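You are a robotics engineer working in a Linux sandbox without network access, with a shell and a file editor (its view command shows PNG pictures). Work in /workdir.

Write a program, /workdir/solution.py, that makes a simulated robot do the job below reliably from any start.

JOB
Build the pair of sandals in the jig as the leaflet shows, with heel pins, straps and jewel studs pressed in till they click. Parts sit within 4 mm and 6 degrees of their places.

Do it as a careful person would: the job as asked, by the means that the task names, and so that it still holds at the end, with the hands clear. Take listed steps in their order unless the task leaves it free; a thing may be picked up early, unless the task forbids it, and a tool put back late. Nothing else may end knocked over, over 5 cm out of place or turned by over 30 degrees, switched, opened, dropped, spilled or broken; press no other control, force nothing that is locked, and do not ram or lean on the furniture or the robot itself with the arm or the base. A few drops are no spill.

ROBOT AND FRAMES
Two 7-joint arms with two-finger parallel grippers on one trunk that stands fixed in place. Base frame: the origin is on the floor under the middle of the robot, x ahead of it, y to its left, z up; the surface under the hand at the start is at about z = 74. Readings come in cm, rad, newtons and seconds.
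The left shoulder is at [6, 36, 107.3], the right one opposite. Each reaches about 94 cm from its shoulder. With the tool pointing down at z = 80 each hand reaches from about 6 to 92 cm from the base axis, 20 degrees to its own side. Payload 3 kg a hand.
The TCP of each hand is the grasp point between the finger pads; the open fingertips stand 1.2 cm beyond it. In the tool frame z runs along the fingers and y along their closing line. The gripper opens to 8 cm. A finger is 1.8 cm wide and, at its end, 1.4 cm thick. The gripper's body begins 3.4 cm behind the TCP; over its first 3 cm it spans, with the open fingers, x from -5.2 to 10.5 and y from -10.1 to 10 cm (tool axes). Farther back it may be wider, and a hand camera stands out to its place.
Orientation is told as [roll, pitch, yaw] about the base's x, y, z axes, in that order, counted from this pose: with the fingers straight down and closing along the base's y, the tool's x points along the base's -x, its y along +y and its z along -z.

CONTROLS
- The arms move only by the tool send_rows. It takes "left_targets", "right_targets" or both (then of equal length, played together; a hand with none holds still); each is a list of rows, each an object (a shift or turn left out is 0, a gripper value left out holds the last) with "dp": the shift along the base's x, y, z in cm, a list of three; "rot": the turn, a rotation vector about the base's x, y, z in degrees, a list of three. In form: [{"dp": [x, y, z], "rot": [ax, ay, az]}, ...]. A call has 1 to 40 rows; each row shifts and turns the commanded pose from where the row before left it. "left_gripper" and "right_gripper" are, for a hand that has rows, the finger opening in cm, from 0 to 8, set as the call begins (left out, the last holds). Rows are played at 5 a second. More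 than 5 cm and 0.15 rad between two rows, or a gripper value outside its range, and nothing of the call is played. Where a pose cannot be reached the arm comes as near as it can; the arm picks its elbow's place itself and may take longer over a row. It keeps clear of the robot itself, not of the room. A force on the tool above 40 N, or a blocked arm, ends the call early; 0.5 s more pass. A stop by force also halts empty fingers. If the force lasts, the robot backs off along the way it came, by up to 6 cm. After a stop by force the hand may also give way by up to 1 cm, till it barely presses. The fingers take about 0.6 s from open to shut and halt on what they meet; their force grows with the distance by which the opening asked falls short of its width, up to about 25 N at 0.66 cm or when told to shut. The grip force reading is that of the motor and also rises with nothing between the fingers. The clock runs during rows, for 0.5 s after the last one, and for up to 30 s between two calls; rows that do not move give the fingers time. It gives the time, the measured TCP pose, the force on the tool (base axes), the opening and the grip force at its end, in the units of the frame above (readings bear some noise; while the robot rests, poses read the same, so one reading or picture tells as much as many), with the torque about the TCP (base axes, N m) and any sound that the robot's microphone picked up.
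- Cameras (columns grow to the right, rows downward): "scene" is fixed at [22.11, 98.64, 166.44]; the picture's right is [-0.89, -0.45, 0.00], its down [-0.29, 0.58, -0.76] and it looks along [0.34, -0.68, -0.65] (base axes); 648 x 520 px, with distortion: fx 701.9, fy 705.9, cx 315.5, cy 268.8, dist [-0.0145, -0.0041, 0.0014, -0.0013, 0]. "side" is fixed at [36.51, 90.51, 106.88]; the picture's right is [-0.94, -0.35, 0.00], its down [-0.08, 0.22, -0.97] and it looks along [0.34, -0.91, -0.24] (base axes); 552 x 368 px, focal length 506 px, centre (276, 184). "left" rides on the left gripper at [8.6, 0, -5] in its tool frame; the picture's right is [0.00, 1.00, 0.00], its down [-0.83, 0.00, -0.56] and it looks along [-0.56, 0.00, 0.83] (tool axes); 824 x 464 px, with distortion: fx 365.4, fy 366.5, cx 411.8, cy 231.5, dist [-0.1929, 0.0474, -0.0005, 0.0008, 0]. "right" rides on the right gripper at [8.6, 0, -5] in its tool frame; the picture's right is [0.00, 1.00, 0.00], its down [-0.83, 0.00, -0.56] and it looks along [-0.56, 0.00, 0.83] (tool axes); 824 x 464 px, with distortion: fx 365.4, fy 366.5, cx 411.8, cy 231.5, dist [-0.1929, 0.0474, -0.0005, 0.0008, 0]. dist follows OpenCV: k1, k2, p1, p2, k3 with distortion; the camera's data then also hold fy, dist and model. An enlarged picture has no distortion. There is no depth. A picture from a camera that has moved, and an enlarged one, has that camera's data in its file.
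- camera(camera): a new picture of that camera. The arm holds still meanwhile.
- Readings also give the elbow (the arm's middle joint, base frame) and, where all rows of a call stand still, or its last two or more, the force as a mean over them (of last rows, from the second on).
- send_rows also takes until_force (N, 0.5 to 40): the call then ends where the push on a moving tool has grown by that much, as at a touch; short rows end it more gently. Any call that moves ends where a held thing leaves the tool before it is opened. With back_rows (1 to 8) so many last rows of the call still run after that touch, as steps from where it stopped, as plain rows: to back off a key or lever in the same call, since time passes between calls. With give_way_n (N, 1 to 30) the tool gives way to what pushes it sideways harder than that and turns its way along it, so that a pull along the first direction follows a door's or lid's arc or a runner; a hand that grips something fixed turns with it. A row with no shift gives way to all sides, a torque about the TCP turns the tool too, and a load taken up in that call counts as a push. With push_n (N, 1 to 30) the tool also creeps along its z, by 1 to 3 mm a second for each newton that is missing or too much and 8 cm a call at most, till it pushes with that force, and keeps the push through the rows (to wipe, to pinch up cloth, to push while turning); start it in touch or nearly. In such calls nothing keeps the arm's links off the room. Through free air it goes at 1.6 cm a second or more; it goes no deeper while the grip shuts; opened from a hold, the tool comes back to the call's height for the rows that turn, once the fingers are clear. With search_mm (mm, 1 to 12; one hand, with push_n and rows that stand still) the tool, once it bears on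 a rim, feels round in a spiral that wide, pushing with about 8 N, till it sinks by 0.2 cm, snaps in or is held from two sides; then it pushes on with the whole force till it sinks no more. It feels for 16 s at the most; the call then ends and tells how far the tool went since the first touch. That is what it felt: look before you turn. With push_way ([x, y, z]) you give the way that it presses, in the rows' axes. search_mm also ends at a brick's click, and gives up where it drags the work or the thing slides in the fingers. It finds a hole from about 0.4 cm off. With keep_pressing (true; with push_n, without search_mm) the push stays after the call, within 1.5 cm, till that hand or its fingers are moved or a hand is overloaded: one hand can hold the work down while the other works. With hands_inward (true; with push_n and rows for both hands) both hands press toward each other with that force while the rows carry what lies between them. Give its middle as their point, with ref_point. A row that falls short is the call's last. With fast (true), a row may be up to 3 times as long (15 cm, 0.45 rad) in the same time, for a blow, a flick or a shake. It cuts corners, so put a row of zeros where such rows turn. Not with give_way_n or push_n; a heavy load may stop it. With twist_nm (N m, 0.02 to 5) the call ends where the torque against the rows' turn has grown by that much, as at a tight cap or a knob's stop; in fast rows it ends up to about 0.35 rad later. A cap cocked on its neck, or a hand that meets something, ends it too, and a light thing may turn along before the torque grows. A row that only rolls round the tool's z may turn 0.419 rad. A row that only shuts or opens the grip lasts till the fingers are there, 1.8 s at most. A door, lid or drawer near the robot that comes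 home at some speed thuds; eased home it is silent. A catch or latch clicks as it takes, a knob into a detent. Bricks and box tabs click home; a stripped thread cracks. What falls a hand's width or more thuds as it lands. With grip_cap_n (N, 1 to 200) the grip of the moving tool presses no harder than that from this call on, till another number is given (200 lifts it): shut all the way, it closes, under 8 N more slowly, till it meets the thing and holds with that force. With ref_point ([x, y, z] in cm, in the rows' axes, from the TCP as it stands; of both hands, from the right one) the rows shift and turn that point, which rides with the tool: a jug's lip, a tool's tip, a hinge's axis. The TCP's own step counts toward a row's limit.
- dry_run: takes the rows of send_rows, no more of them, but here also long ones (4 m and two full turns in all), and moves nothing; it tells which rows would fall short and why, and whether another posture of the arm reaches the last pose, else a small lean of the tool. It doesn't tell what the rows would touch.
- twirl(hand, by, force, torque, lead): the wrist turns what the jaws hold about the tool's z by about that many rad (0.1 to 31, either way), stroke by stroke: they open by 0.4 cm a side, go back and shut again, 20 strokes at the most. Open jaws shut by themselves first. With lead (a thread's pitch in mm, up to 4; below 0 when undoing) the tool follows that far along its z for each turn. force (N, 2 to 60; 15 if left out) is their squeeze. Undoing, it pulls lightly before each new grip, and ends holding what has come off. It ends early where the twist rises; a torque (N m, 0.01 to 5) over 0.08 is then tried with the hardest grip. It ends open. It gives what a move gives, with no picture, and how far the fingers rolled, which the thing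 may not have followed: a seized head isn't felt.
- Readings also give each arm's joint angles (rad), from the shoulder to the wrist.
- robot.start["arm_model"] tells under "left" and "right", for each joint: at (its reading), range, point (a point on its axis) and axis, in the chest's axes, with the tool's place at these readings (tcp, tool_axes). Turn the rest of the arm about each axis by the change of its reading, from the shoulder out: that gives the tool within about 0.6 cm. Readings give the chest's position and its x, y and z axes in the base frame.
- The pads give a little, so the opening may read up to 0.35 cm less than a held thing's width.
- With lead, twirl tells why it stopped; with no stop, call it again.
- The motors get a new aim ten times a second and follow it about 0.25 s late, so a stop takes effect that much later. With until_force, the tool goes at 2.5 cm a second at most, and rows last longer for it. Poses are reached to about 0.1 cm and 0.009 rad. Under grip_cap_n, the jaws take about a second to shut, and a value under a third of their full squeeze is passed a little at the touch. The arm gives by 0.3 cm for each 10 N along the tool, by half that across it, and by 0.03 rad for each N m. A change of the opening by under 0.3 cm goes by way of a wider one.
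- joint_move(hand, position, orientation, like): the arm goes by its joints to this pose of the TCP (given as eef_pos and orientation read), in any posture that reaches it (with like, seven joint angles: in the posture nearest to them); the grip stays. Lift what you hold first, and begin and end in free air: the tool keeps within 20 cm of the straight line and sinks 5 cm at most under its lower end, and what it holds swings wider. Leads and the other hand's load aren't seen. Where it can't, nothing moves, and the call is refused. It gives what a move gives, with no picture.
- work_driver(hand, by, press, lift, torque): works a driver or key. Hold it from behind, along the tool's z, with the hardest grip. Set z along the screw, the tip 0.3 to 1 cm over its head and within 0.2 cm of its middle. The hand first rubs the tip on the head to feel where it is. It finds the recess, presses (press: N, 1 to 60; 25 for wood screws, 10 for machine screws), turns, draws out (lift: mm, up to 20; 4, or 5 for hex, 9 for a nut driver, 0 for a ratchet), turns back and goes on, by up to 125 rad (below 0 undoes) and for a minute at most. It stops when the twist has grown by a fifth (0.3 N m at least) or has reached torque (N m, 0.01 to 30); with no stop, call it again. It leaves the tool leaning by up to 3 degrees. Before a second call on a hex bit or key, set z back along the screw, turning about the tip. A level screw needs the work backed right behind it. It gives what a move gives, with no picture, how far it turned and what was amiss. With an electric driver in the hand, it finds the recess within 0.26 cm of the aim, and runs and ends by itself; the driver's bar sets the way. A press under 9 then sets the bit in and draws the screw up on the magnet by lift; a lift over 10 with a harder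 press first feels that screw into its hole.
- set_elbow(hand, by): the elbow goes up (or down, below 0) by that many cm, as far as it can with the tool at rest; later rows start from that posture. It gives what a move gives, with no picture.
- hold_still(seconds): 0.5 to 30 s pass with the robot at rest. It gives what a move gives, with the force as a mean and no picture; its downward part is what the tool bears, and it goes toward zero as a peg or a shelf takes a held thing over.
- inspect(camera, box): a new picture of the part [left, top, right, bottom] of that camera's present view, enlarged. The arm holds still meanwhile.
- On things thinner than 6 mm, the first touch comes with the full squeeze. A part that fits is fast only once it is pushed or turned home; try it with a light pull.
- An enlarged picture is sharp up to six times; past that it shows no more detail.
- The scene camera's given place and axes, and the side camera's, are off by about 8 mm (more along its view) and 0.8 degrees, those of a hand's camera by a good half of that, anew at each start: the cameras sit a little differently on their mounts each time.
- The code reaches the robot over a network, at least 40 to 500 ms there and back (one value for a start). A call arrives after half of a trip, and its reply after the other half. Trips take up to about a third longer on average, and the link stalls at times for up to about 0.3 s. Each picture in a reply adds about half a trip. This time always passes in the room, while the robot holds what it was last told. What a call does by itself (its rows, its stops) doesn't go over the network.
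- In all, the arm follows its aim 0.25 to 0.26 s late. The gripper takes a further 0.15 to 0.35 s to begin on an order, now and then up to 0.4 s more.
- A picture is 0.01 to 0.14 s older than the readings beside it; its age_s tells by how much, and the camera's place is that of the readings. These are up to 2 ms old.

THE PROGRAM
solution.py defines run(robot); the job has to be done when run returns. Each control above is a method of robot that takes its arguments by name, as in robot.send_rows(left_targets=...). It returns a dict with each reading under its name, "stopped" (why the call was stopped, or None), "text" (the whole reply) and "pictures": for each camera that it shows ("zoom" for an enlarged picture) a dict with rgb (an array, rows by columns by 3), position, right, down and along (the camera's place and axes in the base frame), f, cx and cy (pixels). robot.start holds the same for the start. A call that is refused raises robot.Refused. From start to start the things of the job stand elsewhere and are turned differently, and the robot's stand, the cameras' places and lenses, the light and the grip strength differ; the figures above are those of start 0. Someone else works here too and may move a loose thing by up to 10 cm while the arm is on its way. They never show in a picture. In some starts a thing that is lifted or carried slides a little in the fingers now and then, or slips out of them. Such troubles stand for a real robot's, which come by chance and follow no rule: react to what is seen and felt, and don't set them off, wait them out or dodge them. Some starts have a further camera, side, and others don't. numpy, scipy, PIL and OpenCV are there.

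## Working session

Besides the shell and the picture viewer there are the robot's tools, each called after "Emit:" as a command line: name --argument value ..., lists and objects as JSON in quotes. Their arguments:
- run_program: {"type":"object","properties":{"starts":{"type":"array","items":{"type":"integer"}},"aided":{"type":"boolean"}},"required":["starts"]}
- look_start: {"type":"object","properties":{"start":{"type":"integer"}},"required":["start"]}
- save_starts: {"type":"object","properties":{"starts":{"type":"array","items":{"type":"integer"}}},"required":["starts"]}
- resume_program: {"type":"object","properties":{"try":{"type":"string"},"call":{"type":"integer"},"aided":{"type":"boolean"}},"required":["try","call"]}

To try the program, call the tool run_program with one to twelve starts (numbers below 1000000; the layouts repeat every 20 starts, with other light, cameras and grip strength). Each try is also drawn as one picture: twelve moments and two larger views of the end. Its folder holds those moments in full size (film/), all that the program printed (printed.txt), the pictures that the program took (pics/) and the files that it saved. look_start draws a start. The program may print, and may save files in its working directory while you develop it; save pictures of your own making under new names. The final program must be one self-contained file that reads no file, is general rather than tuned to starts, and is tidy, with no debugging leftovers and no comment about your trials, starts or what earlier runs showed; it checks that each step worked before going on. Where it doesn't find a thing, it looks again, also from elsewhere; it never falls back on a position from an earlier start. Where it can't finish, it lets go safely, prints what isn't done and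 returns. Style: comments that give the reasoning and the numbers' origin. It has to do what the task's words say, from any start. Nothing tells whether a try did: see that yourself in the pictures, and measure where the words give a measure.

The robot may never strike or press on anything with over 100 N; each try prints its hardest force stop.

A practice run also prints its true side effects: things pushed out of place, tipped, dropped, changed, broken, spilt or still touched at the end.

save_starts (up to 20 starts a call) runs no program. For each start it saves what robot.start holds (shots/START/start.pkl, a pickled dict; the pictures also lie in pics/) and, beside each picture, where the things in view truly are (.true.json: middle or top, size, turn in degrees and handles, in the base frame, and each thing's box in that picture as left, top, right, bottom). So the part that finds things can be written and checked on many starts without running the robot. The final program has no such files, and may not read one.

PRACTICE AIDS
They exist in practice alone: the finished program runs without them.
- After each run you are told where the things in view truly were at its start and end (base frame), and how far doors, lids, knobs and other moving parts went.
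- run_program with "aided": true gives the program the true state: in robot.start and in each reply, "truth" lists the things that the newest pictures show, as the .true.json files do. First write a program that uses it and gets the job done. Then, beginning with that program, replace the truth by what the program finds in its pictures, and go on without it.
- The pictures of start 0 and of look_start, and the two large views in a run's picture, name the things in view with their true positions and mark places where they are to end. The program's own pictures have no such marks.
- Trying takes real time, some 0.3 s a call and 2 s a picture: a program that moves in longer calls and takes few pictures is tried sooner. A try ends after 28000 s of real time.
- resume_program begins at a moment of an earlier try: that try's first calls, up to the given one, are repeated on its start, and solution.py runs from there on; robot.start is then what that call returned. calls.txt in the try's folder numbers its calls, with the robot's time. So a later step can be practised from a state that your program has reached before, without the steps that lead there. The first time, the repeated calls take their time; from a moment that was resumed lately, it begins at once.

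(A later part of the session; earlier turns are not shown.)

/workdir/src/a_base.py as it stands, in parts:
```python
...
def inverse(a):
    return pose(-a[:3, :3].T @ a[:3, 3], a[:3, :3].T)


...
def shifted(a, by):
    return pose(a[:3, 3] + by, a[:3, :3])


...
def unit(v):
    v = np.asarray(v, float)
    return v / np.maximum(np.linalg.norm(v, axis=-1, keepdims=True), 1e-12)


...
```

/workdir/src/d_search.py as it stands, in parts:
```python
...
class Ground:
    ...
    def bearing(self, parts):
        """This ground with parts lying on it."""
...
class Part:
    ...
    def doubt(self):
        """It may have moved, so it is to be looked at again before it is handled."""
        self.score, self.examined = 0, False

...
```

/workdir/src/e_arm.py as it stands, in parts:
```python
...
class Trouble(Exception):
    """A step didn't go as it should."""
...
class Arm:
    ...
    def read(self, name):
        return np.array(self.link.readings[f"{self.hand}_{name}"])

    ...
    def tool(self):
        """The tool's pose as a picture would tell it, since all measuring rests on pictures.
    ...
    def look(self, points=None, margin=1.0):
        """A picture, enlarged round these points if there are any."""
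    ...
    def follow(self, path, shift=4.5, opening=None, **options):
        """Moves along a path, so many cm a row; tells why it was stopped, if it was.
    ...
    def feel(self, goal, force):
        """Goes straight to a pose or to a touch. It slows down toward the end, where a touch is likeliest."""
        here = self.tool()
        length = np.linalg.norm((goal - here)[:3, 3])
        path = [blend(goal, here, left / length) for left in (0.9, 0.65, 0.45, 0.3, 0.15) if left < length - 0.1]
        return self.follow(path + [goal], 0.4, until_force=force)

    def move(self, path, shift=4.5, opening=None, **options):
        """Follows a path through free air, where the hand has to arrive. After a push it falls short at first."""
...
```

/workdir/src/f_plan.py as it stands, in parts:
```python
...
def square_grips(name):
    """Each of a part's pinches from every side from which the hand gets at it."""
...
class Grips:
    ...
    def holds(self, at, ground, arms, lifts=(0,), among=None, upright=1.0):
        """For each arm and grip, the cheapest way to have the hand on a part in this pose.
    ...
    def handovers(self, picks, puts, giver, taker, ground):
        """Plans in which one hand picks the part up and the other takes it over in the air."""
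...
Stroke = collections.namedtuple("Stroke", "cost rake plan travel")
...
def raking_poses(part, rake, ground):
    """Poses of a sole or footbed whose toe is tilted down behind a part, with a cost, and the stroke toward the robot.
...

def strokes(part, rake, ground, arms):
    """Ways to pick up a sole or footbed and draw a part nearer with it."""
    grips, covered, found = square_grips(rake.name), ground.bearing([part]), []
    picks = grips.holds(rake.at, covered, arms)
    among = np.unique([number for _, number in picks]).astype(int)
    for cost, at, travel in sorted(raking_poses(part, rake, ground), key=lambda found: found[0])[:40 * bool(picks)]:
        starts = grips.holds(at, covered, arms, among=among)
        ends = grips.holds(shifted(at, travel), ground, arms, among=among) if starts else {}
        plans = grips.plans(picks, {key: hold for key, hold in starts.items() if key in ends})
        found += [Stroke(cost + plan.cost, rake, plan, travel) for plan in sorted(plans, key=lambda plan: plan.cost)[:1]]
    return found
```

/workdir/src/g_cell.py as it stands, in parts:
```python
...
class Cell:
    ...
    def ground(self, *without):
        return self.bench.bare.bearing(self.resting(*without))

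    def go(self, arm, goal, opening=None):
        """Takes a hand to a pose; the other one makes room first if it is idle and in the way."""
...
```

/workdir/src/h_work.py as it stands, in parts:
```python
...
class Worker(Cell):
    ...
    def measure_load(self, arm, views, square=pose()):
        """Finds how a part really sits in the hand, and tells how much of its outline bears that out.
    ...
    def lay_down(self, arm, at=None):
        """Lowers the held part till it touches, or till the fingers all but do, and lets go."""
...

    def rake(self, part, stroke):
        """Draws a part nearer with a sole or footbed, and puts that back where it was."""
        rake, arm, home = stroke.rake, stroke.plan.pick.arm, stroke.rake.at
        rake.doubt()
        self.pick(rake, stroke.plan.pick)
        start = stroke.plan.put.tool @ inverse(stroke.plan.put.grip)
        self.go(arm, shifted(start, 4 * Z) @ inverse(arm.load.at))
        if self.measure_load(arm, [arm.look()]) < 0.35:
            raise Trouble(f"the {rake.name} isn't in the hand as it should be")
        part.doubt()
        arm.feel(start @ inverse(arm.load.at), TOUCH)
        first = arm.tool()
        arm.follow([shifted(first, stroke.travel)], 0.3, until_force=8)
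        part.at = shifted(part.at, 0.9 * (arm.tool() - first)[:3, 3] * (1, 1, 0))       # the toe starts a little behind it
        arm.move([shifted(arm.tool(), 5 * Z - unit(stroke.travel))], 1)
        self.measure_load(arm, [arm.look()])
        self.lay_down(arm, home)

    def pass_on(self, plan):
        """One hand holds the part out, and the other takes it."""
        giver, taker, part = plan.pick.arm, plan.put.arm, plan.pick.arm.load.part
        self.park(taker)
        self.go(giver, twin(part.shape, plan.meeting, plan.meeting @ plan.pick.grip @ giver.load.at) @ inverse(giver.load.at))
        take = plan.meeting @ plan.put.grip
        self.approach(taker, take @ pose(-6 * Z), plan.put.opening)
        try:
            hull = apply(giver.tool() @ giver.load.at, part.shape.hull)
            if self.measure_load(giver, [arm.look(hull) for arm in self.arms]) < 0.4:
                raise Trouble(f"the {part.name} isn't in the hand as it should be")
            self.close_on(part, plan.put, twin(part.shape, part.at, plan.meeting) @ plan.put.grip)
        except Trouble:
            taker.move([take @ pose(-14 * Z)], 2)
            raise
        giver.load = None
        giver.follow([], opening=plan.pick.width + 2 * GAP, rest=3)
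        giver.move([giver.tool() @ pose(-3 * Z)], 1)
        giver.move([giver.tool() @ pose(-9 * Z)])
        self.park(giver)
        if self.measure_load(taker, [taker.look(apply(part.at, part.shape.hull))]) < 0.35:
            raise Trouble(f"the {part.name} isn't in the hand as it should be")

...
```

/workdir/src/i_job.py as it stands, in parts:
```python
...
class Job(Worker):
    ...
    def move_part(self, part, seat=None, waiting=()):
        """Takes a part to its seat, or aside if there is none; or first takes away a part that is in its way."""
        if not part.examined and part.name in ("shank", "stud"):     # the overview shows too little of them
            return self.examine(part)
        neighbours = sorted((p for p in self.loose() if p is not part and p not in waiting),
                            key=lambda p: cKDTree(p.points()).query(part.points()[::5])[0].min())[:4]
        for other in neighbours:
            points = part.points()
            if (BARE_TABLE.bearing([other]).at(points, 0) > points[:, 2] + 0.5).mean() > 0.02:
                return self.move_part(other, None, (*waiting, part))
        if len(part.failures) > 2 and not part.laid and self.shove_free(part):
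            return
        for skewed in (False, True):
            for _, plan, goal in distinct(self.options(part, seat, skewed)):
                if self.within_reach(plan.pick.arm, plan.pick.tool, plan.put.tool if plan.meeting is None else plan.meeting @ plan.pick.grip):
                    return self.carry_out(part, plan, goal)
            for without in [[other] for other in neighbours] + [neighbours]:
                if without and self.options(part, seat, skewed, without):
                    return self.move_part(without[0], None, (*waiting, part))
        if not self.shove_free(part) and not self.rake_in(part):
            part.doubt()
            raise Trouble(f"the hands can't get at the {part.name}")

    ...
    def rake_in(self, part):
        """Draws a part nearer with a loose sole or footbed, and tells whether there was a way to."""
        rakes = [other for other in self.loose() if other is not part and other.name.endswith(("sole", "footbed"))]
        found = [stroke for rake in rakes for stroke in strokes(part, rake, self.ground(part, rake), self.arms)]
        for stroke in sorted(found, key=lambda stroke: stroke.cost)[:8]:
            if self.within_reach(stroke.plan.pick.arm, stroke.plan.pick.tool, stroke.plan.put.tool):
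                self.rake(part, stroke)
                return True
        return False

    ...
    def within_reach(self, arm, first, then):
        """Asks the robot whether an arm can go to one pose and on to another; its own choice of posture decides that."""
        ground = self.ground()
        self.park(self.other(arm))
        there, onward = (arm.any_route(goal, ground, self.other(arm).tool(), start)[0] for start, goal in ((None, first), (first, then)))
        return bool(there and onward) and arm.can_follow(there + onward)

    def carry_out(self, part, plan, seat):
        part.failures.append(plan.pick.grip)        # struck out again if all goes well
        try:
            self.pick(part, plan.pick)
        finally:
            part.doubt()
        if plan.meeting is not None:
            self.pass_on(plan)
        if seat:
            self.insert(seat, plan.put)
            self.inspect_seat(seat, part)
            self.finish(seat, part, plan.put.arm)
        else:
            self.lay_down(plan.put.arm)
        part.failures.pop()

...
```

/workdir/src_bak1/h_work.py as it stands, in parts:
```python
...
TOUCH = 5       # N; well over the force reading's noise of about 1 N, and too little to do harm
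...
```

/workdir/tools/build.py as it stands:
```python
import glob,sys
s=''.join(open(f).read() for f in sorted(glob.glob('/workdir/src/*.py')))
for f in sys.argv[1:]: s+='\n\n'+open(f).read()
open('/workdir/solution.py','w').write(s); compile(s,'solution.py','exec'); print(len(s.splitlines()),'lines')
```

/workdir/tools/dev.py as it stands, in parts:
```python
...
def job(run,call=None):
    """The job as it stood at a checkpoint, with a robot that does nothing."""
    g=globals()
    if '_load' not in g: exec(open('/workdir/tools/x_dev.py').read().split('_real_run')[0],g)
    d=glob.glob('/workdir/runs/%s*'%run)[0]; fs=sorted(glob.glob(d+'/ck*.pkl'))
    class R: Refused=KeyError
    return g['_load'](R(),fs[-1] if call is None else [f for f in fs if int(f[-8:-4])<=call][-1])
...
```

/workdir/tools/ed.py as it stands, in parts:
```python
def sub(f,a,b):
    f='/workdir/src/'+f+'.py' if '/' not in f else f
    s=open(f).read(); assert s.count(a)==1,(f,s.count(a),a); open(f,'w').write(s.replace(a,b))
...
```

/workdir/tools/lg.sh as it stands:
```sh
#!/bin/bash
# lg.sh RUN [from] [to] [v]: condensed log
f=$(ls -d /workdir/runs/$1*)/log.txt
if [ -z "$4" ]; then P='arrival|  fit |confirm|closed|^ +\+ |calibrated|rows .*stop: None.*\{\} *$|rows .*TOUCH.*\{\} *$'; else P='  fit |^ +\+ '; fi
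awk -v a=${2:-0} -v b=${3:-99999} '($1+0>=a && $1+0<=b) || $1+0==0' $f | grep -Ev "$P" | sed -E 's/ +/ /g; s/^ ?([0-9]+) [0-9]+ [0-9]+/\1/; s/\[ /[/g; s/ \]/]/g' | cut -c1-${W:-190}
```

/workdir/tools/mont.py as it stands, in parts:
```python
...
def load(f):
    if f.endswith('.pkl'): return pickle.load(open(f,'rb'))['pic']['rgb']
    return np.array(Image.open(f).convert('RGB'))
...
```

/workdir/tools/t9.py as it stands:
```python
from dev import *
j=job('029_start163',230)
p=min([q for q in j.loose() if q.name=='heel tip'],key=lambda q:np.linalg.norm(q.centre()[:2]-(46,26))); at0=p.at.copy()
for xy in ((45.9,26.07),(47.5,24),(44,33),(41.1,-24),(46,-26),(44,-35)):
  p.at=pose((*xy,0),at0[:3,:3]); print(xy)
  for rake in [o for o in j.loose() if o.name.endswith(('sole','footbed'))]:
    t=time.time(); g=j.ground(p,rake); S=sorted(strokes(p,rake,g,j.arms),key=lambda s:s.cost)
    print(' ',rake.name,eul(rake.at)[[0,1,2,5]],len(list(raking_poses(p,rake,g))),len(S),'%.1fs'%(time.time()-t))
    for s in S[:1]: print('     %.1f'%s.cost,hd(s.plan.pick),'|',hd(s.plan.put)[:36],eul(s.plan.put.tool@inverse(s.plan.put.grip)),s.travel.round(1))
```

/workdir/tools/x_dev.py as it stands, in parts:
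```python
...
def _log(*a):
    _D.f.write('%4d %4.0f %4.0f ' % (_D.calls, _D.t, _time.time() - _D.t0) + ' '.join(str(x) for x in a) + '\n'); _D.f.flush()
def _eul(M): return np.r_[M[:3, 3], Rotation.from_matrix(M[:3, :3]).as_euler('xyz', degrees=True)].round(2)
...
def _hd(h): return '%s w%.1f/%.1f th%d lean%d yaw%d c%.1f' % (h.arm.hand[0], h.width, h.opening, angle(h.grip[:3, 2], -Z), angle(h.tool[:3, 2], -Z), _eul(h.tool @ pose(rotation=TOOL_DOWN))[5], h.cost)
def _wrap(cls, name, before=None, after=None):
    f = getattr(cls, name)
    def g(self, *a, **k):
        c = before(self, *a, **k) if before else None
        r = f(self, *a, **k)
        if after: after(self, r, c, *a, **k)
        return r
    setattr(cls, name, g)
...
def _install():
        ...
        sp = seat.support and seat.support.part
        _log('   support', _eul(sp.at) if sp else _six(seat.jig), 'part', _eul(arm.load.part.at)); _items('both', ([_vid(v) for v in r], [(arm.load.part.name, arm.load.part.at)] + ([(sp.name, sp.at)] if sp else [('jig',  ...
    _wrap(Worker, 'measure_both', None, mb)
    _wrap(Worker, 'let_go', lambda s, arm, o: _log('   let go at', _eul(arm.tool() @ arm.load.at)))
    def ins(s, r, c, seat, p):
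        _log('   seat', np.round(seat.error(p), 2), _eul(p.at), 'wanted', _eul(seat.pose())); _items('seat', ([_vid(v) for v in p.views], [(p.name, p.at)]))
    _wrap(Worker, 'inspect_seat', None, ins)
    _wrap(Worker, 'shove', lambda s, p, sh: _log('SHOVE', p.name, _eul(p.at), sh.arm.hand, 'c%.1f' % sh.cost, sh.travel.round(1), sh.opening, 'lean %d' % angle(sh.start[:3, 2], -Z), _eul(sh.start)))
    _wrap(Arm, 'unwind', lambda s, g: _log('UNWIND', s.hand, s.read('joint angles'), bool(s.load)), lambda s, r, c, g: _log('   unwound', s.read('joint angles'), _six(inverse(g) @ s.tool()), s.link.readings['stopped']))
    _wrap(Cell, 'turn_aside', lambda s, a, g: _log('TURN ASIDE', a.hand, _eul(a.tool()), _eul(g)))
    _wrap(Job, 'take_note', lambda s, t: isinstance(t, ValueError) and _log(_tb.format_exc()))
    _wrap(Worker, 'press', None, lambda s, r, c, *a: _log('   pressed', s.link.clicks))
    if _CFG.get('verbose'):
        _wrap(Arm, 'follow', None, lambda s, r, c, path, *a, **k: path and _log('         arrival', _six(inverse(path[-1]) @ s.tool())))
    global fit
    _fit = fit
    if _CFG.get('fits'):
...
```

```bash
cd /workdir; W=170 tools/lg.sh 029_start163 60 330 | cut -c1-170 | head -90; ls runs/029_start163/ck*; ls runs/030_start163; cat runs/030_start163/printed.txt | head
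```

```text
60 examined pin [40.19 -28.66 1.55 51.37 59.17 69.58] 0.68 -> pin [40.18 -28.66 1.65 55.98 55.14 74.92] 0.81 True ['v027', 'v028', 'v029']
69 search [22.52 -30.96] [34.6 -18.87] ['v030', 'v031', 'v032'] 
71 PLAN tall strap [20.19 2.87 1.33 7.59 -0.44 40.32] -> None 0.7 l w6.9/7.9 th0 lean7 yaw-139 c0.1 | l w6.9/7.9 th0 lean0 yaw-90 c0.5 
83 load 0.96 [-0.03 0. -0.13] [0.05 -0.78 0.09] ['v034']
87 let go at [-9. 45.22 1.06 0.34 0.14 -89.83]
95 examined tall strap [-9.01 45.21 0.92 0. 0. -89.83] 0.00 -> tall strap [-8.94 45.2 0.97 0.01 0.02 -89.79] 0.80 True ['v034', 'v035', 'v036']
97 PLAN left footbed [-4.88 6.43 1.21 -2.32 -20.9 -43.81] -> None 5.5 r w5.5/6.5 th36 lean15 yaw134 c1.2 | r w5.5/6.5 th36 lean18 yaw90 c3.7 
108 load 0.96 [-0.06 -0.07 -0.03] [0.15 -0.2 0.45] ['v038']
112 let go at [-9.05 -36.35 0.92 -0.22 -17.28 -90.17]
120 examined left footbed [-9.05 -36.36 0.83 -0. -17.32 -90.23] 0.00 -> left footbed [-9.02 -36.39 0.92 0.12 -17.52 -90.31] 0.89 True ['v038', 'v039', 'v040']
122 PLAN pin [21.39 -4.81 1.75 -49.19 76.97 -37.85] -> None 4.3 l w3.4/4.4 th89 lean8 yaw-167 c0.7 | l w3.4/4.4 th89 lean18 yaw0 c2.6 
133 load 0.81 [-0.09 -0.06 0.03] [0.01 0.92 -3.3] ['v042']
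138 let go at [-10.88 17.12 1.66 -37.8 66.47 139.71]
149 examined pin [-10.88 17.12 1.61 -37.85 66.41 139.66] 0.00 -> pin [-10.81 17.14 1.65 -27.56 69.14 146.29] 0.72 True ['v043', 'v044', 'v045']
150 PLAN heel tip [38.59 24.38 -0.01 -0.1 0.02 -87.46] -> None 11.5 l w0.6/1.6 th25 lean25 yaw-54 c4.0 | l w0.6/1.6 th25 lean25 yaw-116 c3.8 
161 load 0.41 [-0.3 0.02 -0.23] [-1.62 0.93 2.11] ['v047']
165 let go at [-9.45 30.82 0.86 0. 0.17 -149.73]
177 search [-16.78 23.39] [-1.62 38.55] ['v048', 'v049', 'v050'] missing ['heel tip'] []
177 examined heel tip [-9.46 30.82 0.27 0. 0. -149.73] 0.00 -> heel tip [-9.46 30.82 0.27 0. 0. -149.73] 0.00 False ['v048', 'v049', 'v050']
189 search [-24.78 15.39] [6.38 46.55] ['v051', 'v052', 'v053', 'v054'] missing ['heel tip'] []
222 search [-20 -48] [47 48] ['v072', 'v073', 'v074', 'v075'] 
222 ## Setback: the hands can't get at the heel tip
230 examined heel tip [45.89 26.07 -0.04 -0.1 0.02 -86.03] 0.00 -> heel tip [45.93 26.07 0.01 -0.05 -0.02 -85.83] 0.97 True ['v075', 'v076', 'v077']
230 ## Setback: the hands can't get at the heel tip
238 examined heel tip [45.93 26.07 0.01 -0.05 -0.02 -85.83] 0.00 -> heel tip [45.93 26.07 0.01 -0.06 -0.02 -85.89] 0.97 True ['v077', 'v078', 'v079']
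238 ## Setback: the hands can't get at the heel tip
246 examined heel tip [45.93 26.07 0.01 -0.06 -0.02 -85.89] 0.00 -> heel tip [45.91 26.07 0.01 -0.08 -0.04 -85.9] 0.96 True ['v079', 'v080', 'v081']
246 ## Setback: the hands can't get at the heel tip
254 examined heel tip [45.91 26.07 0.01 -0.08 -0.04 -85.9] 0.00 -> heel tip [45.94 26.08 0.02 -0.05 -0.01 -85.85] 0.96 True ['v081', 'v082', 'v083']
254 ## Setback: the hands can't get at the heel tip
262 examined heel tip [45.94 26.08 0.02 -0.05 -0.01 -85.85] 0.00 -> heel tip [45.93 26.1 0.03 -0.03 -0.01 -85.93] 0.95 True ['v083', 'v084', 'v085']
262 ## Setback: the hands can't get at the heel tip
270 examined heel tip [45.93 26.1 0.03 -0.03 -0.01 -85.93] 0.00 -> heel tip [45.93 26.07 0.02 -0.07 -0.03 -85.83] 0.97 True ['v085', 'v086', 'v087']
270 ## Setback: the hands can't get at the heel tip
278 examined heel tip [45.93 26.07 0.02 -0.07 -0.03 -85.83] 0.00 -> heel tip [45.94 26.08 0.02 -0.07 -0.04 -85.81] 0.97 True ['v087', 'v088', 'v089']
278 ## Setback: the hands can't get at the heel tip
286 examined heel tip [45.94 26.08 0.02 -0.07 -0.04 -85.81] 0.00 -> heel tip [45.94 26.07 0.01 -0.05 -0.02 -85.86] 0.96 True ['v089', 'v090', 'v091']
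286 ## Setback: the hands can't get at the heel tip
298 examined heel tip [45.94 26.07 0.01 -0.05 -0.02 -85.86] 0.00 -> heel tip [45.96 26.06 0. -0.02 -0.03 -86.06] 0.79 True ['v092', 'v093', 'v094']
298 ## Setback: the hands can't get at the heel tip
306 examined heel tip [45.96 26.06 0. -0.02 -0.03 -86.06] 0.00 -> heel tip [45.93 26.09 0.03 -0.04 -0.01 -85.81] 0.96 True ['v094', 'v095', 'v096']
306 ## Setback: the hands can't get at the heel tip
314 examined heel tip [45.93 26.09 0.03 -0.04 -0.01 -85.81] 0.00 -> heel tip [45.93 26.08 0.01 -0.06 -0.03 -85.84] 0.96 True ['v096', 'v097', 'v098']
314 ## Setback: the hands can't get at the heel tip
314 stopped by config
314 end, cpu 875 rss 718
runs/029_start163/ck0069.pkl
runs/029_start163/ck0089.pkl
runs/029_start163/ck0114.pkl
runs/029_start163/ck0140.pkl
runs/029_start163/ck0167.pkl
runs/029_start163/ck0222.pkl
runs/029_start163/ck0230.pkl
runs/029_start163/ck0238.pkl
runs/029_start163/ck0246.pkl
runs/029_start163/ck0254.pkl
runs/029_start163/ck0262.pkl
runs/029_start163/ck0270.pkl
runs/029_start163/ck0278.pkl
runs/029_start163/ck0286.pkl
runs/029_start163/ck0298.pkl
runs/029_start163/ck0306.pkl
runs/029_start163/ck0314.pkl
calls.txt
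film
film.png
pics
printed.txt
solution.py
before closing  [('heel tip', [79.5, 16.0, 75.3], 0.0), ('heel tip', [98.4, 38.4, 74.9], -86.0)]
after closing  [('heel tip', [79.5, 16.0, 75.3], 0.0), ('heel tip', [98.4, 38.4, 74.9], -86.0)]
```

```bash
cd /workdir/tools; export OMP_NUM_THREADS=1 PYTHONPATH=$PYTHONPATH:/workdir/tools; cat ed.py; python - <<'E'
from ed import *
s=open('/workdir/src/f_plan.py').read()
i=s.index('def strokes(')
s=s[:i]+'''def strokes(part, rake, ground, arms):
    """Ways to draw a part nearer with a sole or footbed. It is held from behind its heel, which mostly takes a handover."""
    grips, covered, found = square_grips(rake.name), ground.bearing([part]), []
    picks = grips.holds(rake.at, covered, arms)
    for cost, at, travel in sorted(raking_poses(part, rake, ground), key=lambda found: found[0])[:6 * bool(picks)]:
        ends = grips.holds(shifted(at, travel), ground, arms)
        puts = {key: hold for key, hold in grips.holds(at, covered, arms).items() if key in ends}
        plans = grips.plans(picks, puts) + grips.handovers(picks, puts, *arms, covered) + grips.handovers(picks, puts, *arms[::-1], covered)
        found += [Stroke(cost + plan.cost, rake, plan, travel) for plan in sorted(plans, key=lambda plan: plan.cost)[:1]]
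    return found
'''
open('/workdir/src/f_plan.py','w').write(s)
s=open('/workdir/src/h_work.py').read()
i=s.index('    def rake('); k=s.index('    def pass_on(')
s=s[:i]+'''    def fetch(self, part, plan):
        """Brings a part into the hand that is to put it down."""
        try:
            self.pick(part, plan.pick)
        finally:
            part.doubt()
        if plan.meeting is not None:
            self.pass_on(plan)

    def rake(self, part, stroke):
        """Draws a part nearer with a sole or footbed, and puts that back the way it came."""
        rake, plan, arm, home = stroke.rake, stroke.plan, stroke.plan.put.arm, stroke.rake.at
        self.fetch(rake, plan)
        start = plan.put.tool @ inverse(plan.put.grip)
        self.go(arm, shifted(start, 4 * Z) @ inverse(arm.load.at))
        if self.measure_load(arm, [arm.look()]) < 0.35:
            raise Trouble(f"the {rake.name} isn't in the hand as it should be")
        part.doubt()
        arm.feel(start @ inverse(arm.load.at), TOUCH)
        first = arm.tool()
        arm.follow([shifted(first, stroke.travel)], 0.3, until_force=8)
        part.at = shifted(part.at, 0.9 * (arm.tool() - first)[:3, 3] * (1, 1, 0))       # the toe starts a little behind it
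        arm.move([shifted(arm.tool(), 5 * Z - unit(stroke.travel))], 1)
        if plan.meeting is not None:
            self.pass_on(plan._replace(pick=plan.put, put=plan.pick))
        self.lay_down(plan.pick.arm, home)

'''+s[k:]
open('/workdir/src/h_work.py','w').write(s)
sub('i_job','''        try:
            self.pick(part, plan.pick)
        finally:
            part.doubt()
        if plan.meeting is not None:
            self.pass_on(plan)
''','''        self.fetch(part, plan)
''')
sub('i_job','''                if self.within_reach(plan.pick.arm, plan.pick.tool, plan.put.tool if plan.meeting is None else plan.meeting @ plan.pick.grip):
''','''                if self.can_fetch(plan):
''')
sub('i_job','''            if self.within_reach(stroke.plan.pick.arm, stroke.plan.pick.tool, stroke.plan.put.tool):
''','''            if self.can_fetch(stroke.plan):
''')
sub('i_job','''    def carry_out(self''','''    def can_fetch(self, plan):
        pick = plan.pick
        return self.within_reach(pick.arm, pick.tool, plan.put.tool if plan.meeting is None else plan.meeting @ pick.grip)

    def carry_out(self''')
s=open('x_dev.py').read()
s=s.replace("    _wrap(Arm, 'unwind',","    _wrap(Worker, 'rake', lambda s, p, k: _log('RAKE', p.name, _eul(p.at), k.rake.name, 'c%.1f' % k.cost, k.travel.round(1), _hd(k.plan.pick), '|', _hd(k.plan.put)))\n    _wrap(Worker, 'put_back', lambda s, sd: _log('PUT BACK', sd[4], _eul(sd[4].part.at)))\n    _wrap(Arm, 'unwind',")
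open('x_dev.py','w').write(s)
E
python t9.py
```

```text
def sub(f,a,b):
    f='/workdir/src/'+f+'.py' if '/' not in f else f
    s=open(f).read(); assert s.count(a)==1,(f,s.count(a),a); open(f,'w').write(s.replace(a,b))
def between(f,a,b,new):
    f='/workdir/src/'+f+'.py' if '/' not in f else f
    s=open(f).read(); assert s.count(a)==1,(f,s.count(a),a); i=s.index(a); j=s.index(b,i+len(a)) if b else len(s); open(f,'w').write(s[:i]+new+s[j:])
(45.9, 26.07)
  left sole [-0.01 16.52  5.    0.  ] 21 6 5.6s
     8.3 r w5.4/6.4 th17 lean17 yaw-176 c4.6 g[ 5.97  0.5  -0.92] | l w5.5/6.5 th99 lean53 yaw165 c2.2 g [ 38.    28.34  17.23  -0.    45.   -15.  ] [-10.6   2.8  -0. ]
  left footbed [ -9.02 -36.39   0.92 -90.31] 22 6 7.7s
     2.3 r w5.3/6.3 th8 lean8 yaw93 c0.5 g[ 6.26  0.52 -1.3 ] | l w5.4/6.4 th72 lean27 yaw-15 c0.4 g [ 38.    28.34  17.23   0.    45.   -15.  ] [-10.6   2.8  -0. ]
  right sole [ -0.01 -16.51   4.99  -0.04] 27 6 6.7s
     1.7 r w5.4/6.4 th0 lean0 yaw175 c0.0 g[ 6.2  -0.52 -1.25] | l w5.5/6.5 th81 lean36 yaw-15 c0.7 g [ 38.    28.34  17.23   0.    45.   -15.  ] [-10.6   2.8  -0. ]
  right footbed [ -0.04 -27.6    5.03  -0.01] 28 6 7.5s
     1.7 r w5.3/6.3 th0 lean0 yaw175 c0.0 g[ 6.2  -0.52 -1.3 ] | l w5.4/6.4 th81 lean36 yaw-15 c0.7 g [ 38.    28.34  17.23   0.    45.   -15.  ] [-10.6   2.8  -0. ]
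(47.5, 24)
  left sole [-0.01 16.52  5.    0.  ] 0 0 0.3s
  left footbed [ -9.02 -36.39   0.92 -90.31] 0 0 0.4s
  right sole [ -0.01 -16.51   4.99  -0.04] 0 0 0.3s
  right footbed [ -0.04 -27.6    5.03  -0.01] 0 0 0.2s
(44, 33)
  left sole [-0.01 16.52  5.    0.  ] 121 6 6.6s
     8.1 r w5.4/6.4 th17 lean17 yaw-176 c4.6 g[ 5.97  0.5  -0.92] | l w5.5/6.5 th99 lean53 yaw165 c2.1 g [ 37.55  34.88  17.23  -0.    45.   -15.  ] [-10.6   2.8  -0. ]
  left footbed [ -9.02 -36.39   0.92 -90.31] 123 6 8.9s
     2.3 r w5.3/6.3 th8 lean8 yaw93 c0.5 g[ 6.26  0.52 -1.3 ] | l w5.4/6.4 th72 lean27 yaw-15 c0.4 g [ 36.1   35.27  17.23   0.    45.   -15.  ] [-10.6   2.8  -0. ]
  right sole [ -0.01 -16.51   4.99  -0.04] 124 6 8.0s
     1.7 r w5.4/6.4 th0 lean0 yaw175 c0.0 g[ 6.2  -0.52 -1.25] | l w5.5/6.5 th81 lean36 yaw-15 c0.7 g [ 37.55  34.88  17.23   0.    45.   -15.  ] [-10.6   2.8  -0. ]
  right footbed [ -0.04 -27.6    5.03  -0.01] 128 6 9.2s
     1.7 r w5.3/6.3 th0 lean0 yaw175 c0.0 g[ 6.2  -0.52 -1.3 ] | l w5.4/6.4 th81 lean36 yaw-15 c0.7 g [ 37.55  34.88  17.23   0.    45.   -15.  ] [-10.6   2.8  -0. ]
(41.1, -24)
  left sole [-0.01 16.52  5.    0.  ] 0 0 0.2s
  left footbed [ -9.02 -36.39   0.92 -90.31] 0 0 0.3s
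  right sole [ -0.01 -16.51   4.99  -0.04] 0 0 0.2s
  right footbed [ -0.04 -27.6    5.03  -0.01] 0 0 0.2s
(46, -26)
  left sole [-0.01 16.52  5.    0.  ] 0 0 0.2s
  left footbed [ -9.02 -36.39   0.92 -90.31] 0 0 0.3s
  right sole [ -0.01 -16.51   4.99  -0.04] 0 0 0.2s
  right footbed [ -0.04 -27.6    5.03  -0.01] 0 0 0.2s
(44, -35)
  left sole [-0.01 16.52  5.    0.  ] 0 0 0.2s
  left footbed [ -9.02 -36.39   0.92 -90.31] 0 0 0.2s
  right sole [ -0.01 -16.51   4.99  -0.04] 0 0 0.1s
  right footbed [ -0.04 -27.6    5.03  -0.01] 0 0 0.2s
```

```bash
cd /workdir; python tools/build.py tools/x_dev.py; echo '{"setbacks":6,"verbose":1,"fits":1,"seconds":1500,"seats":6,"resume":"/workdir/runs/029_start163/ck0230.pkl"}' > devcfg.json; sed -n 225,235p runs/029_start163/calls.txt
```

```text
3038 lines
225 433.9 s send_rows
226 434.1 s inspect
227 434.6 s dry_run
228 434.8 s dry_run
229 435.9 s send_rows
230 436.1 s inspect
231 466.4 s dry_run
232 466.6 s dry_run
233 467.7 s send_rows
234 467.9 s inspect
235 468.4 s dry_run
```

Emit:
resume_program --try "029_start163" --call 230 --aided true

```text
start 163: the program ran to its end; ended at 884 s after 258 calls; force stops 0; side effects: none; picture: runs/031_start163/film.png
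truly, at the start (base frame, cm): heel tip middle [79.5, 16.0, 75.3], turned 0.0 degrees; pegged heel middle [78.8, 24.3, 76.6], turned 6.0 degrees; left slotted sole middle [61.1, 28.5, 77.3], turned 0.0 degrees; bent shank middle [72.5, 37.5, 75.8], turned 77.0 degrees; left footbed middle [53.9, 12.5, 76.6], turned -44.0 degrees; heel tip middle [91.2, 36.7, 74.9], turned -87.0 degrees; pegged heel middle [74.9, -31.6, 76.2], turned -51.0 degrees; right slotted sole middle [61.1, -4.5, 77.3], turned 0.0 degrees; bent shank middle [55.8, -30.0, 74.1], turned 29.0 degrees; right footbed middle [61.1, -15.6, 77.2], turned 0.0 degrees; padded heel pin middle [71.9, 6.8, 75.4], turned 101.0 degrees; tall silver strap middle [66.5, 45.0, 77.2], turned -56.0 degrees; low glitter strap middle [72.8, 53.2, 75.9], turned -103.0 degrees; jewel stud middle [52.0, 51.2, 74.8], turned 23.0 degrees; padded heel pin middle [90.8, -17.1, 74.9], turned 97.0 degrees; tall silver strap middle [72.9, 14.7, 77.2], turned -140.0 degrees
truly, at the end (base frame, cm): heel tip middle [52.3, 7.0, 75.7], turned -1.0 degrees; pegged heel middle [52.4, 17.0, 77.6], turned 0.0 degrees; left slotted sole middle [61.2, 17.0, 77.1], turned 0.0 degrees; bent shank middle [72.5, 37.5, 75.8], turned 77.0 degrees; left footbed middle [43.6, -33.0, 75.7], turned -90.0 degrees; heel tip middle [52.4, 17.1, 75.7], turned 0.0 degrees; pegged heel middle [52.3, 7.0, 77.6], turned -1.0 degrees; right slotted sole middle [61.1, 7.0, 77.1], turned 0.0 degrees; bent shank middle [55.8, -30.0, 74.1], turned 29.0 degrees; right footbed middle [61.1, -15.6, 77.2], turned 0.0 degrees; padded heel pin middle [43.8, 28.9, 74.9], turned -97.0 degrees; tall silver strap middle [66.5, 45.0, 77.2], turned -56.0 degrees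; low glitter strap middle [72.8, 53.2, 75.9], turned -103.0 degrees; jewel stud middle [52.0, 51.2, 74.8], turned 23.0 degrees; padded heel pin middle [90.8, -17.1, 74.9], turned 97.0 degrees; tall silver strap middle [43.6, 57.2, 76.8], turned 90.0 degrees
```

```bash
cd /workdir; W=170 tools/lg.sh 031_start163 230 330 v | cut -c1-200 | grep -v "  fit" | head -90
```

```text
233 rows left 2 {'left_gripper': 8.0} stop: None F [0.5, 0.3, 0.1] op 8.01 {} 
233 arrival [0.12 0.02 0.06 0.32 0.15 -0.3]
237 rows left 2 {'left_gripper': 8.0} stop: None F [-0.4, -0.4, -0.2] op 8.01 {} 
237 arrival [-0.01 0.06 0.02 -0.03 -0.18 -0.19]
238 examined heel tip [45.93 26.07 0.01 -0.05 -0.02 -85.83] 0.00 -> heel tip [45.93 26.06 0.02 -0.05 -0.02 -85.81] 0.96 True ['v001', 'v002']
239 rows left 13 {} stop: None F [0.6, -0.3, 0.2] op 8.01 {} 
239 arrival [0.46 0.03 -0.26 -0.1 0.2 0.1]
239 UNWIND left [-2.52 0.72 2.05 2.54 -0.72 1.11 0.02] False
240 unwound [-0.5 -0.31 -0.03 2.58 -0.01 0.88 -0.52] [-0.04 0. 0.02 0.01 -0.03 0.1] None
241 RAKE heel tip [45.93 26.06 0.02 -0.05 -0.02 -85.81] right sole c1.7 [-10.6 2.8 -0.] r w5.4/6.4 th0 lean0 yaw175 c0.0 | l w5.5/6.5 th81 lean36 yaw-15 c0.7
243 rows right 34 {'right_gripper': 6.4} stop: None F [0.1, -0.4, -0.1] op 6.41 {} 
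243 arrival [0.15 0.24 0.07 -0.13 0.35 0.16]
244 confirm [0. -0.01 -0.01] [-0.01 0.01 0.01]
245 rows right 3 {} stop: None F [0.9, 0.6, -0.3] op 6.41 {} 
245 arrival [-0.16 -0.02 0.05 0.09 -0.46 -0.25]
246 rows right 10 {'until_force': 5} stop: None F [0.2, 0.2, 0.2] op 6.41 {} 
246 arrival [0.15 -0.02 -0.05 -0.19 0.23 0.21]
247 rows right 2 {} stop: None F [0.1, 0.2, 0.1] op 6.41 {} 
247 arrival [0.05 0.01 -0.06 0.32 0.06 -0.25]
248 rows right 2 {} stop: None F [-0.3, -0.6, 0.3] op 6.41 {} 
248 arrival [0.01 -0.02 0.08 -0.42 -0.29 0.32]
249 rows right 2 {} stop: None F [-0.6, 1.0, -0.6] op 6.41 {} 
249 arrival [-0.05 -0.07 -0.05 0.27 0.11 -0.14]
250 rows right 3 {'right_gripper': 0.0} stop: None F [-0.1, 0.4, 0.3] op 5.36 {} 
250 closed 5.36 of 5.40 grip 40.0 off [-0.05 -0.06 -0.05 0.38 0.11 -0.14]
251 rows right 6 {'until_force': 15} stop: None F [0.1, -0.3, -1.3] op 5.36 {} 
251 arrival [-0.24 0.04 0.05 -0.11 -0.11 0.]
252 load 0.96 [-0.05 0.07 0.07] [0.25 0.39 -0.13] ['v004']
254 rows right 17 {} stop: None F [-0.9, -0.7, -0.3] op 5.36 {} 
254 arrival [-0.16 -0.08 -0.03 -0.17 0.1 0.19]
255 rows left 21 {'left_gripper': 6.54} stop: None F [0.0, -0.7, 0.6] op 6.5 {} 
255 arrival [0.19 -0.16 0.31 0. -0.1 -0.22]
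257 load 0.68 [0.02 -0.02 -0.11] [0.35 -0.71 0.26] ['v005', 'v006']
258 rows left 4 {} stop: None F [0.4, -0.1, 0.8] op 6.5 {} 
258 arrival [-0.01 0.03 -0.19 0.03 -0.3 -0.01]
259 rows left 11 {'until_force': 5} stop: None F [-0.7, -0.1, 0.4] op 6.5 {} 
259 arrival [-0.07 0.04 -0.12 0.05 0. 0.02]
260 rows left 2 {} stop: None F [0.5, 0.2, 0.3] op 6.5 {} 
260 arrival [-0.03 0. 0.03 0.05 0. 0.02]
261 rows left 3 {'left_gripper': 0.0} stop: None F [0.1, -0.1, 0.1] op 5.5 {} 
261 closed 5.5 of 5.54 grip 39.8 off [-0.03 0.01 0.03 0.05 0.11 0.07]
262 rows right 3 {'right_gripper': 6.4} stop: None F [-0.1, -0.7, 0.5] op 6.34 {} 
263 rows right 4 {} stop: None F [0.4, -0.2, 1.2] op 6.34 {} 
263 arrival [0.17 -0.03 0.11 0.02 0.02 0.11]
264 rows right 3 {} stop: None F [-0.5, 0.1, -0.3] op 6.34 {} 
264 arrival [0.02 -0.02 -0.17 0.09 -0.07 -0.1]
265 rows right 15 {} stop: None F [0.0, -0.1, 0.3] op 6.34 {} 
265 arrival [-0.32 -0.09 0.2 -0.01 0. -0.02]
265 UNWIND right [-2.25 1.14 1.91 2.47 -1.05 1.43 0.26] False
266 unwound [-0.42 -0.32 -0.11 2.58 -0.04 0.88 -0.5] [0.12 -0.13 0.07 -0.13 -0.11 -0.02] None
267 load 0.83 [-0.11 0.02 0.08] [-0.34 -0.12 -0.95] ['v007']
269 rows left 40 {} stop: None F [-0.4, 0.4, -0.8] op 5.5 {} 
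270 rows left 8 {} stop: None F [-0.1, 0.1, -0.5] op 5.5 {} 
270 arrival [0.13 0.13 -0.07 -0.02 -0.03 -0.16]
271 load 0.82 [-0. 0.01 0.] [0.16 0.06 0.38] ['v008']
272 rows left 14 {'until_force': 5} stop: None F [0.3, 0.7, -0.6] op 5.5 {} 
272 arrival [-0.16 -0.09 0.18 0.13 0.03 0.22]
273 rows left 38 {'until_force': 8} stop: None F [0.6, -0.5, 0.4] op 5.5 {} 
273 arrival [0.18 0.06 -0.14 -0.25 -0.06 0.05]
274 rows left 7 {} stop: None F [-0.1, -0.5, -1.1] op 5.5 {} 
274 arrival [0.2 0.02 0.04 0.25 -0.29 -0.05]
276 rows left 24 {} stop: None F [0.1, 0.6, -1.0] op 5.5 {} 
276 arrival [-0.02 0.1 -0.42 -0.27 0.47 0.03]
277 rows left 2 {} stop: None F [0.8, 0.0, -1.0] op 5.5 {} 
277 arrival [-0.1 0.08 0.07 0.22 -0.18 0.16]
278 rows right 17 {'right_gripper': 6.4} stop: None F [0.1, -0.8, 0.1] op 6.34 {} 
278 arrival [0.42 -0.17 -0.11 0.11 0.19 -0.]
279 rows right 2 {} stop: None F [-0.5, 0.1, 0.5] op 6.34 {} 
279 arrival [-0.12 0.09 0.1 -0.12 -0.06 0.26]
281 load 0.74 [0.24 -0.04 -0.] [0.22 -5.88 0.76] ['v009', 'v010']
282 rows right 3 {} stop: None F [-0.6, 0.7, 0.3] op 6.34 {} 
282 arrival [-0.16 -0.15 0.13 0.15 -0.23 -0.38]
283 rows right 10 {'until_force': 5} stop: None F [-0.4, 0.2, 0.6] op 6.34 {} 
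283 arrival [-0.14 0.23 -0.19 0.2 -0.14 0.12]
284 rows right 2 {} stop: None F [0.4, -0.1, 0.2] op 6.34 {} 
284 arrival [-0.02 0.04 0.02 -0.18 0.28 0.17]
285 rows right 3 {'right_gripper': 0.0} stop: None F [2.2, -2.3, -0.3] op 5.4 {} 
285 closed 5.4 of 5.40 grip 39.6 off [-0.05 -0.08 0.05 -0.18 0.23 0.23]
286 rows left 3 {'left_gripper': 6.54} stop: None F [-0.2, -0.8, -0.3] op 6.5 {} 
287 rows left 4 {} stop: None F [0.5, 0.8, 0.3] op 6.5 {} 
287 arrival [0.03 -0.15 0.11 -0.11 0.02 -0.04]
288 rows left 3 {} stop: None F [0.1, 0.8, 0.0] op 6.5 {} 
288 arrival [0.12 0.15 0.17 0. 0.1 0.05]
289 rows left 19 {} stop: None F [0.1, 0.1, 0.0] op 6.5 {} 
289 arrival [0.09 0.24 -0.19 0.12 -0.11 0.04]
290 load 0.98 [-0.09 0.01 0.08] [-0.73 0.36 0.01] ['v011']
291 rows right 2 {} stop: None F [0.2, 0.4, 0.3] op 5.4 {} 
293 rows right 17 {} stop: None F [0.3, -0.9, 0.9] op 5.4 {} 
293 arrival [0.05 -0.05 -0.02 -0.05 -0.27 -0.17]
294 rows right 9 {'until_force': 3} stop: None F [0.7, -0.1, -0.7] op 5.4 {} 
```

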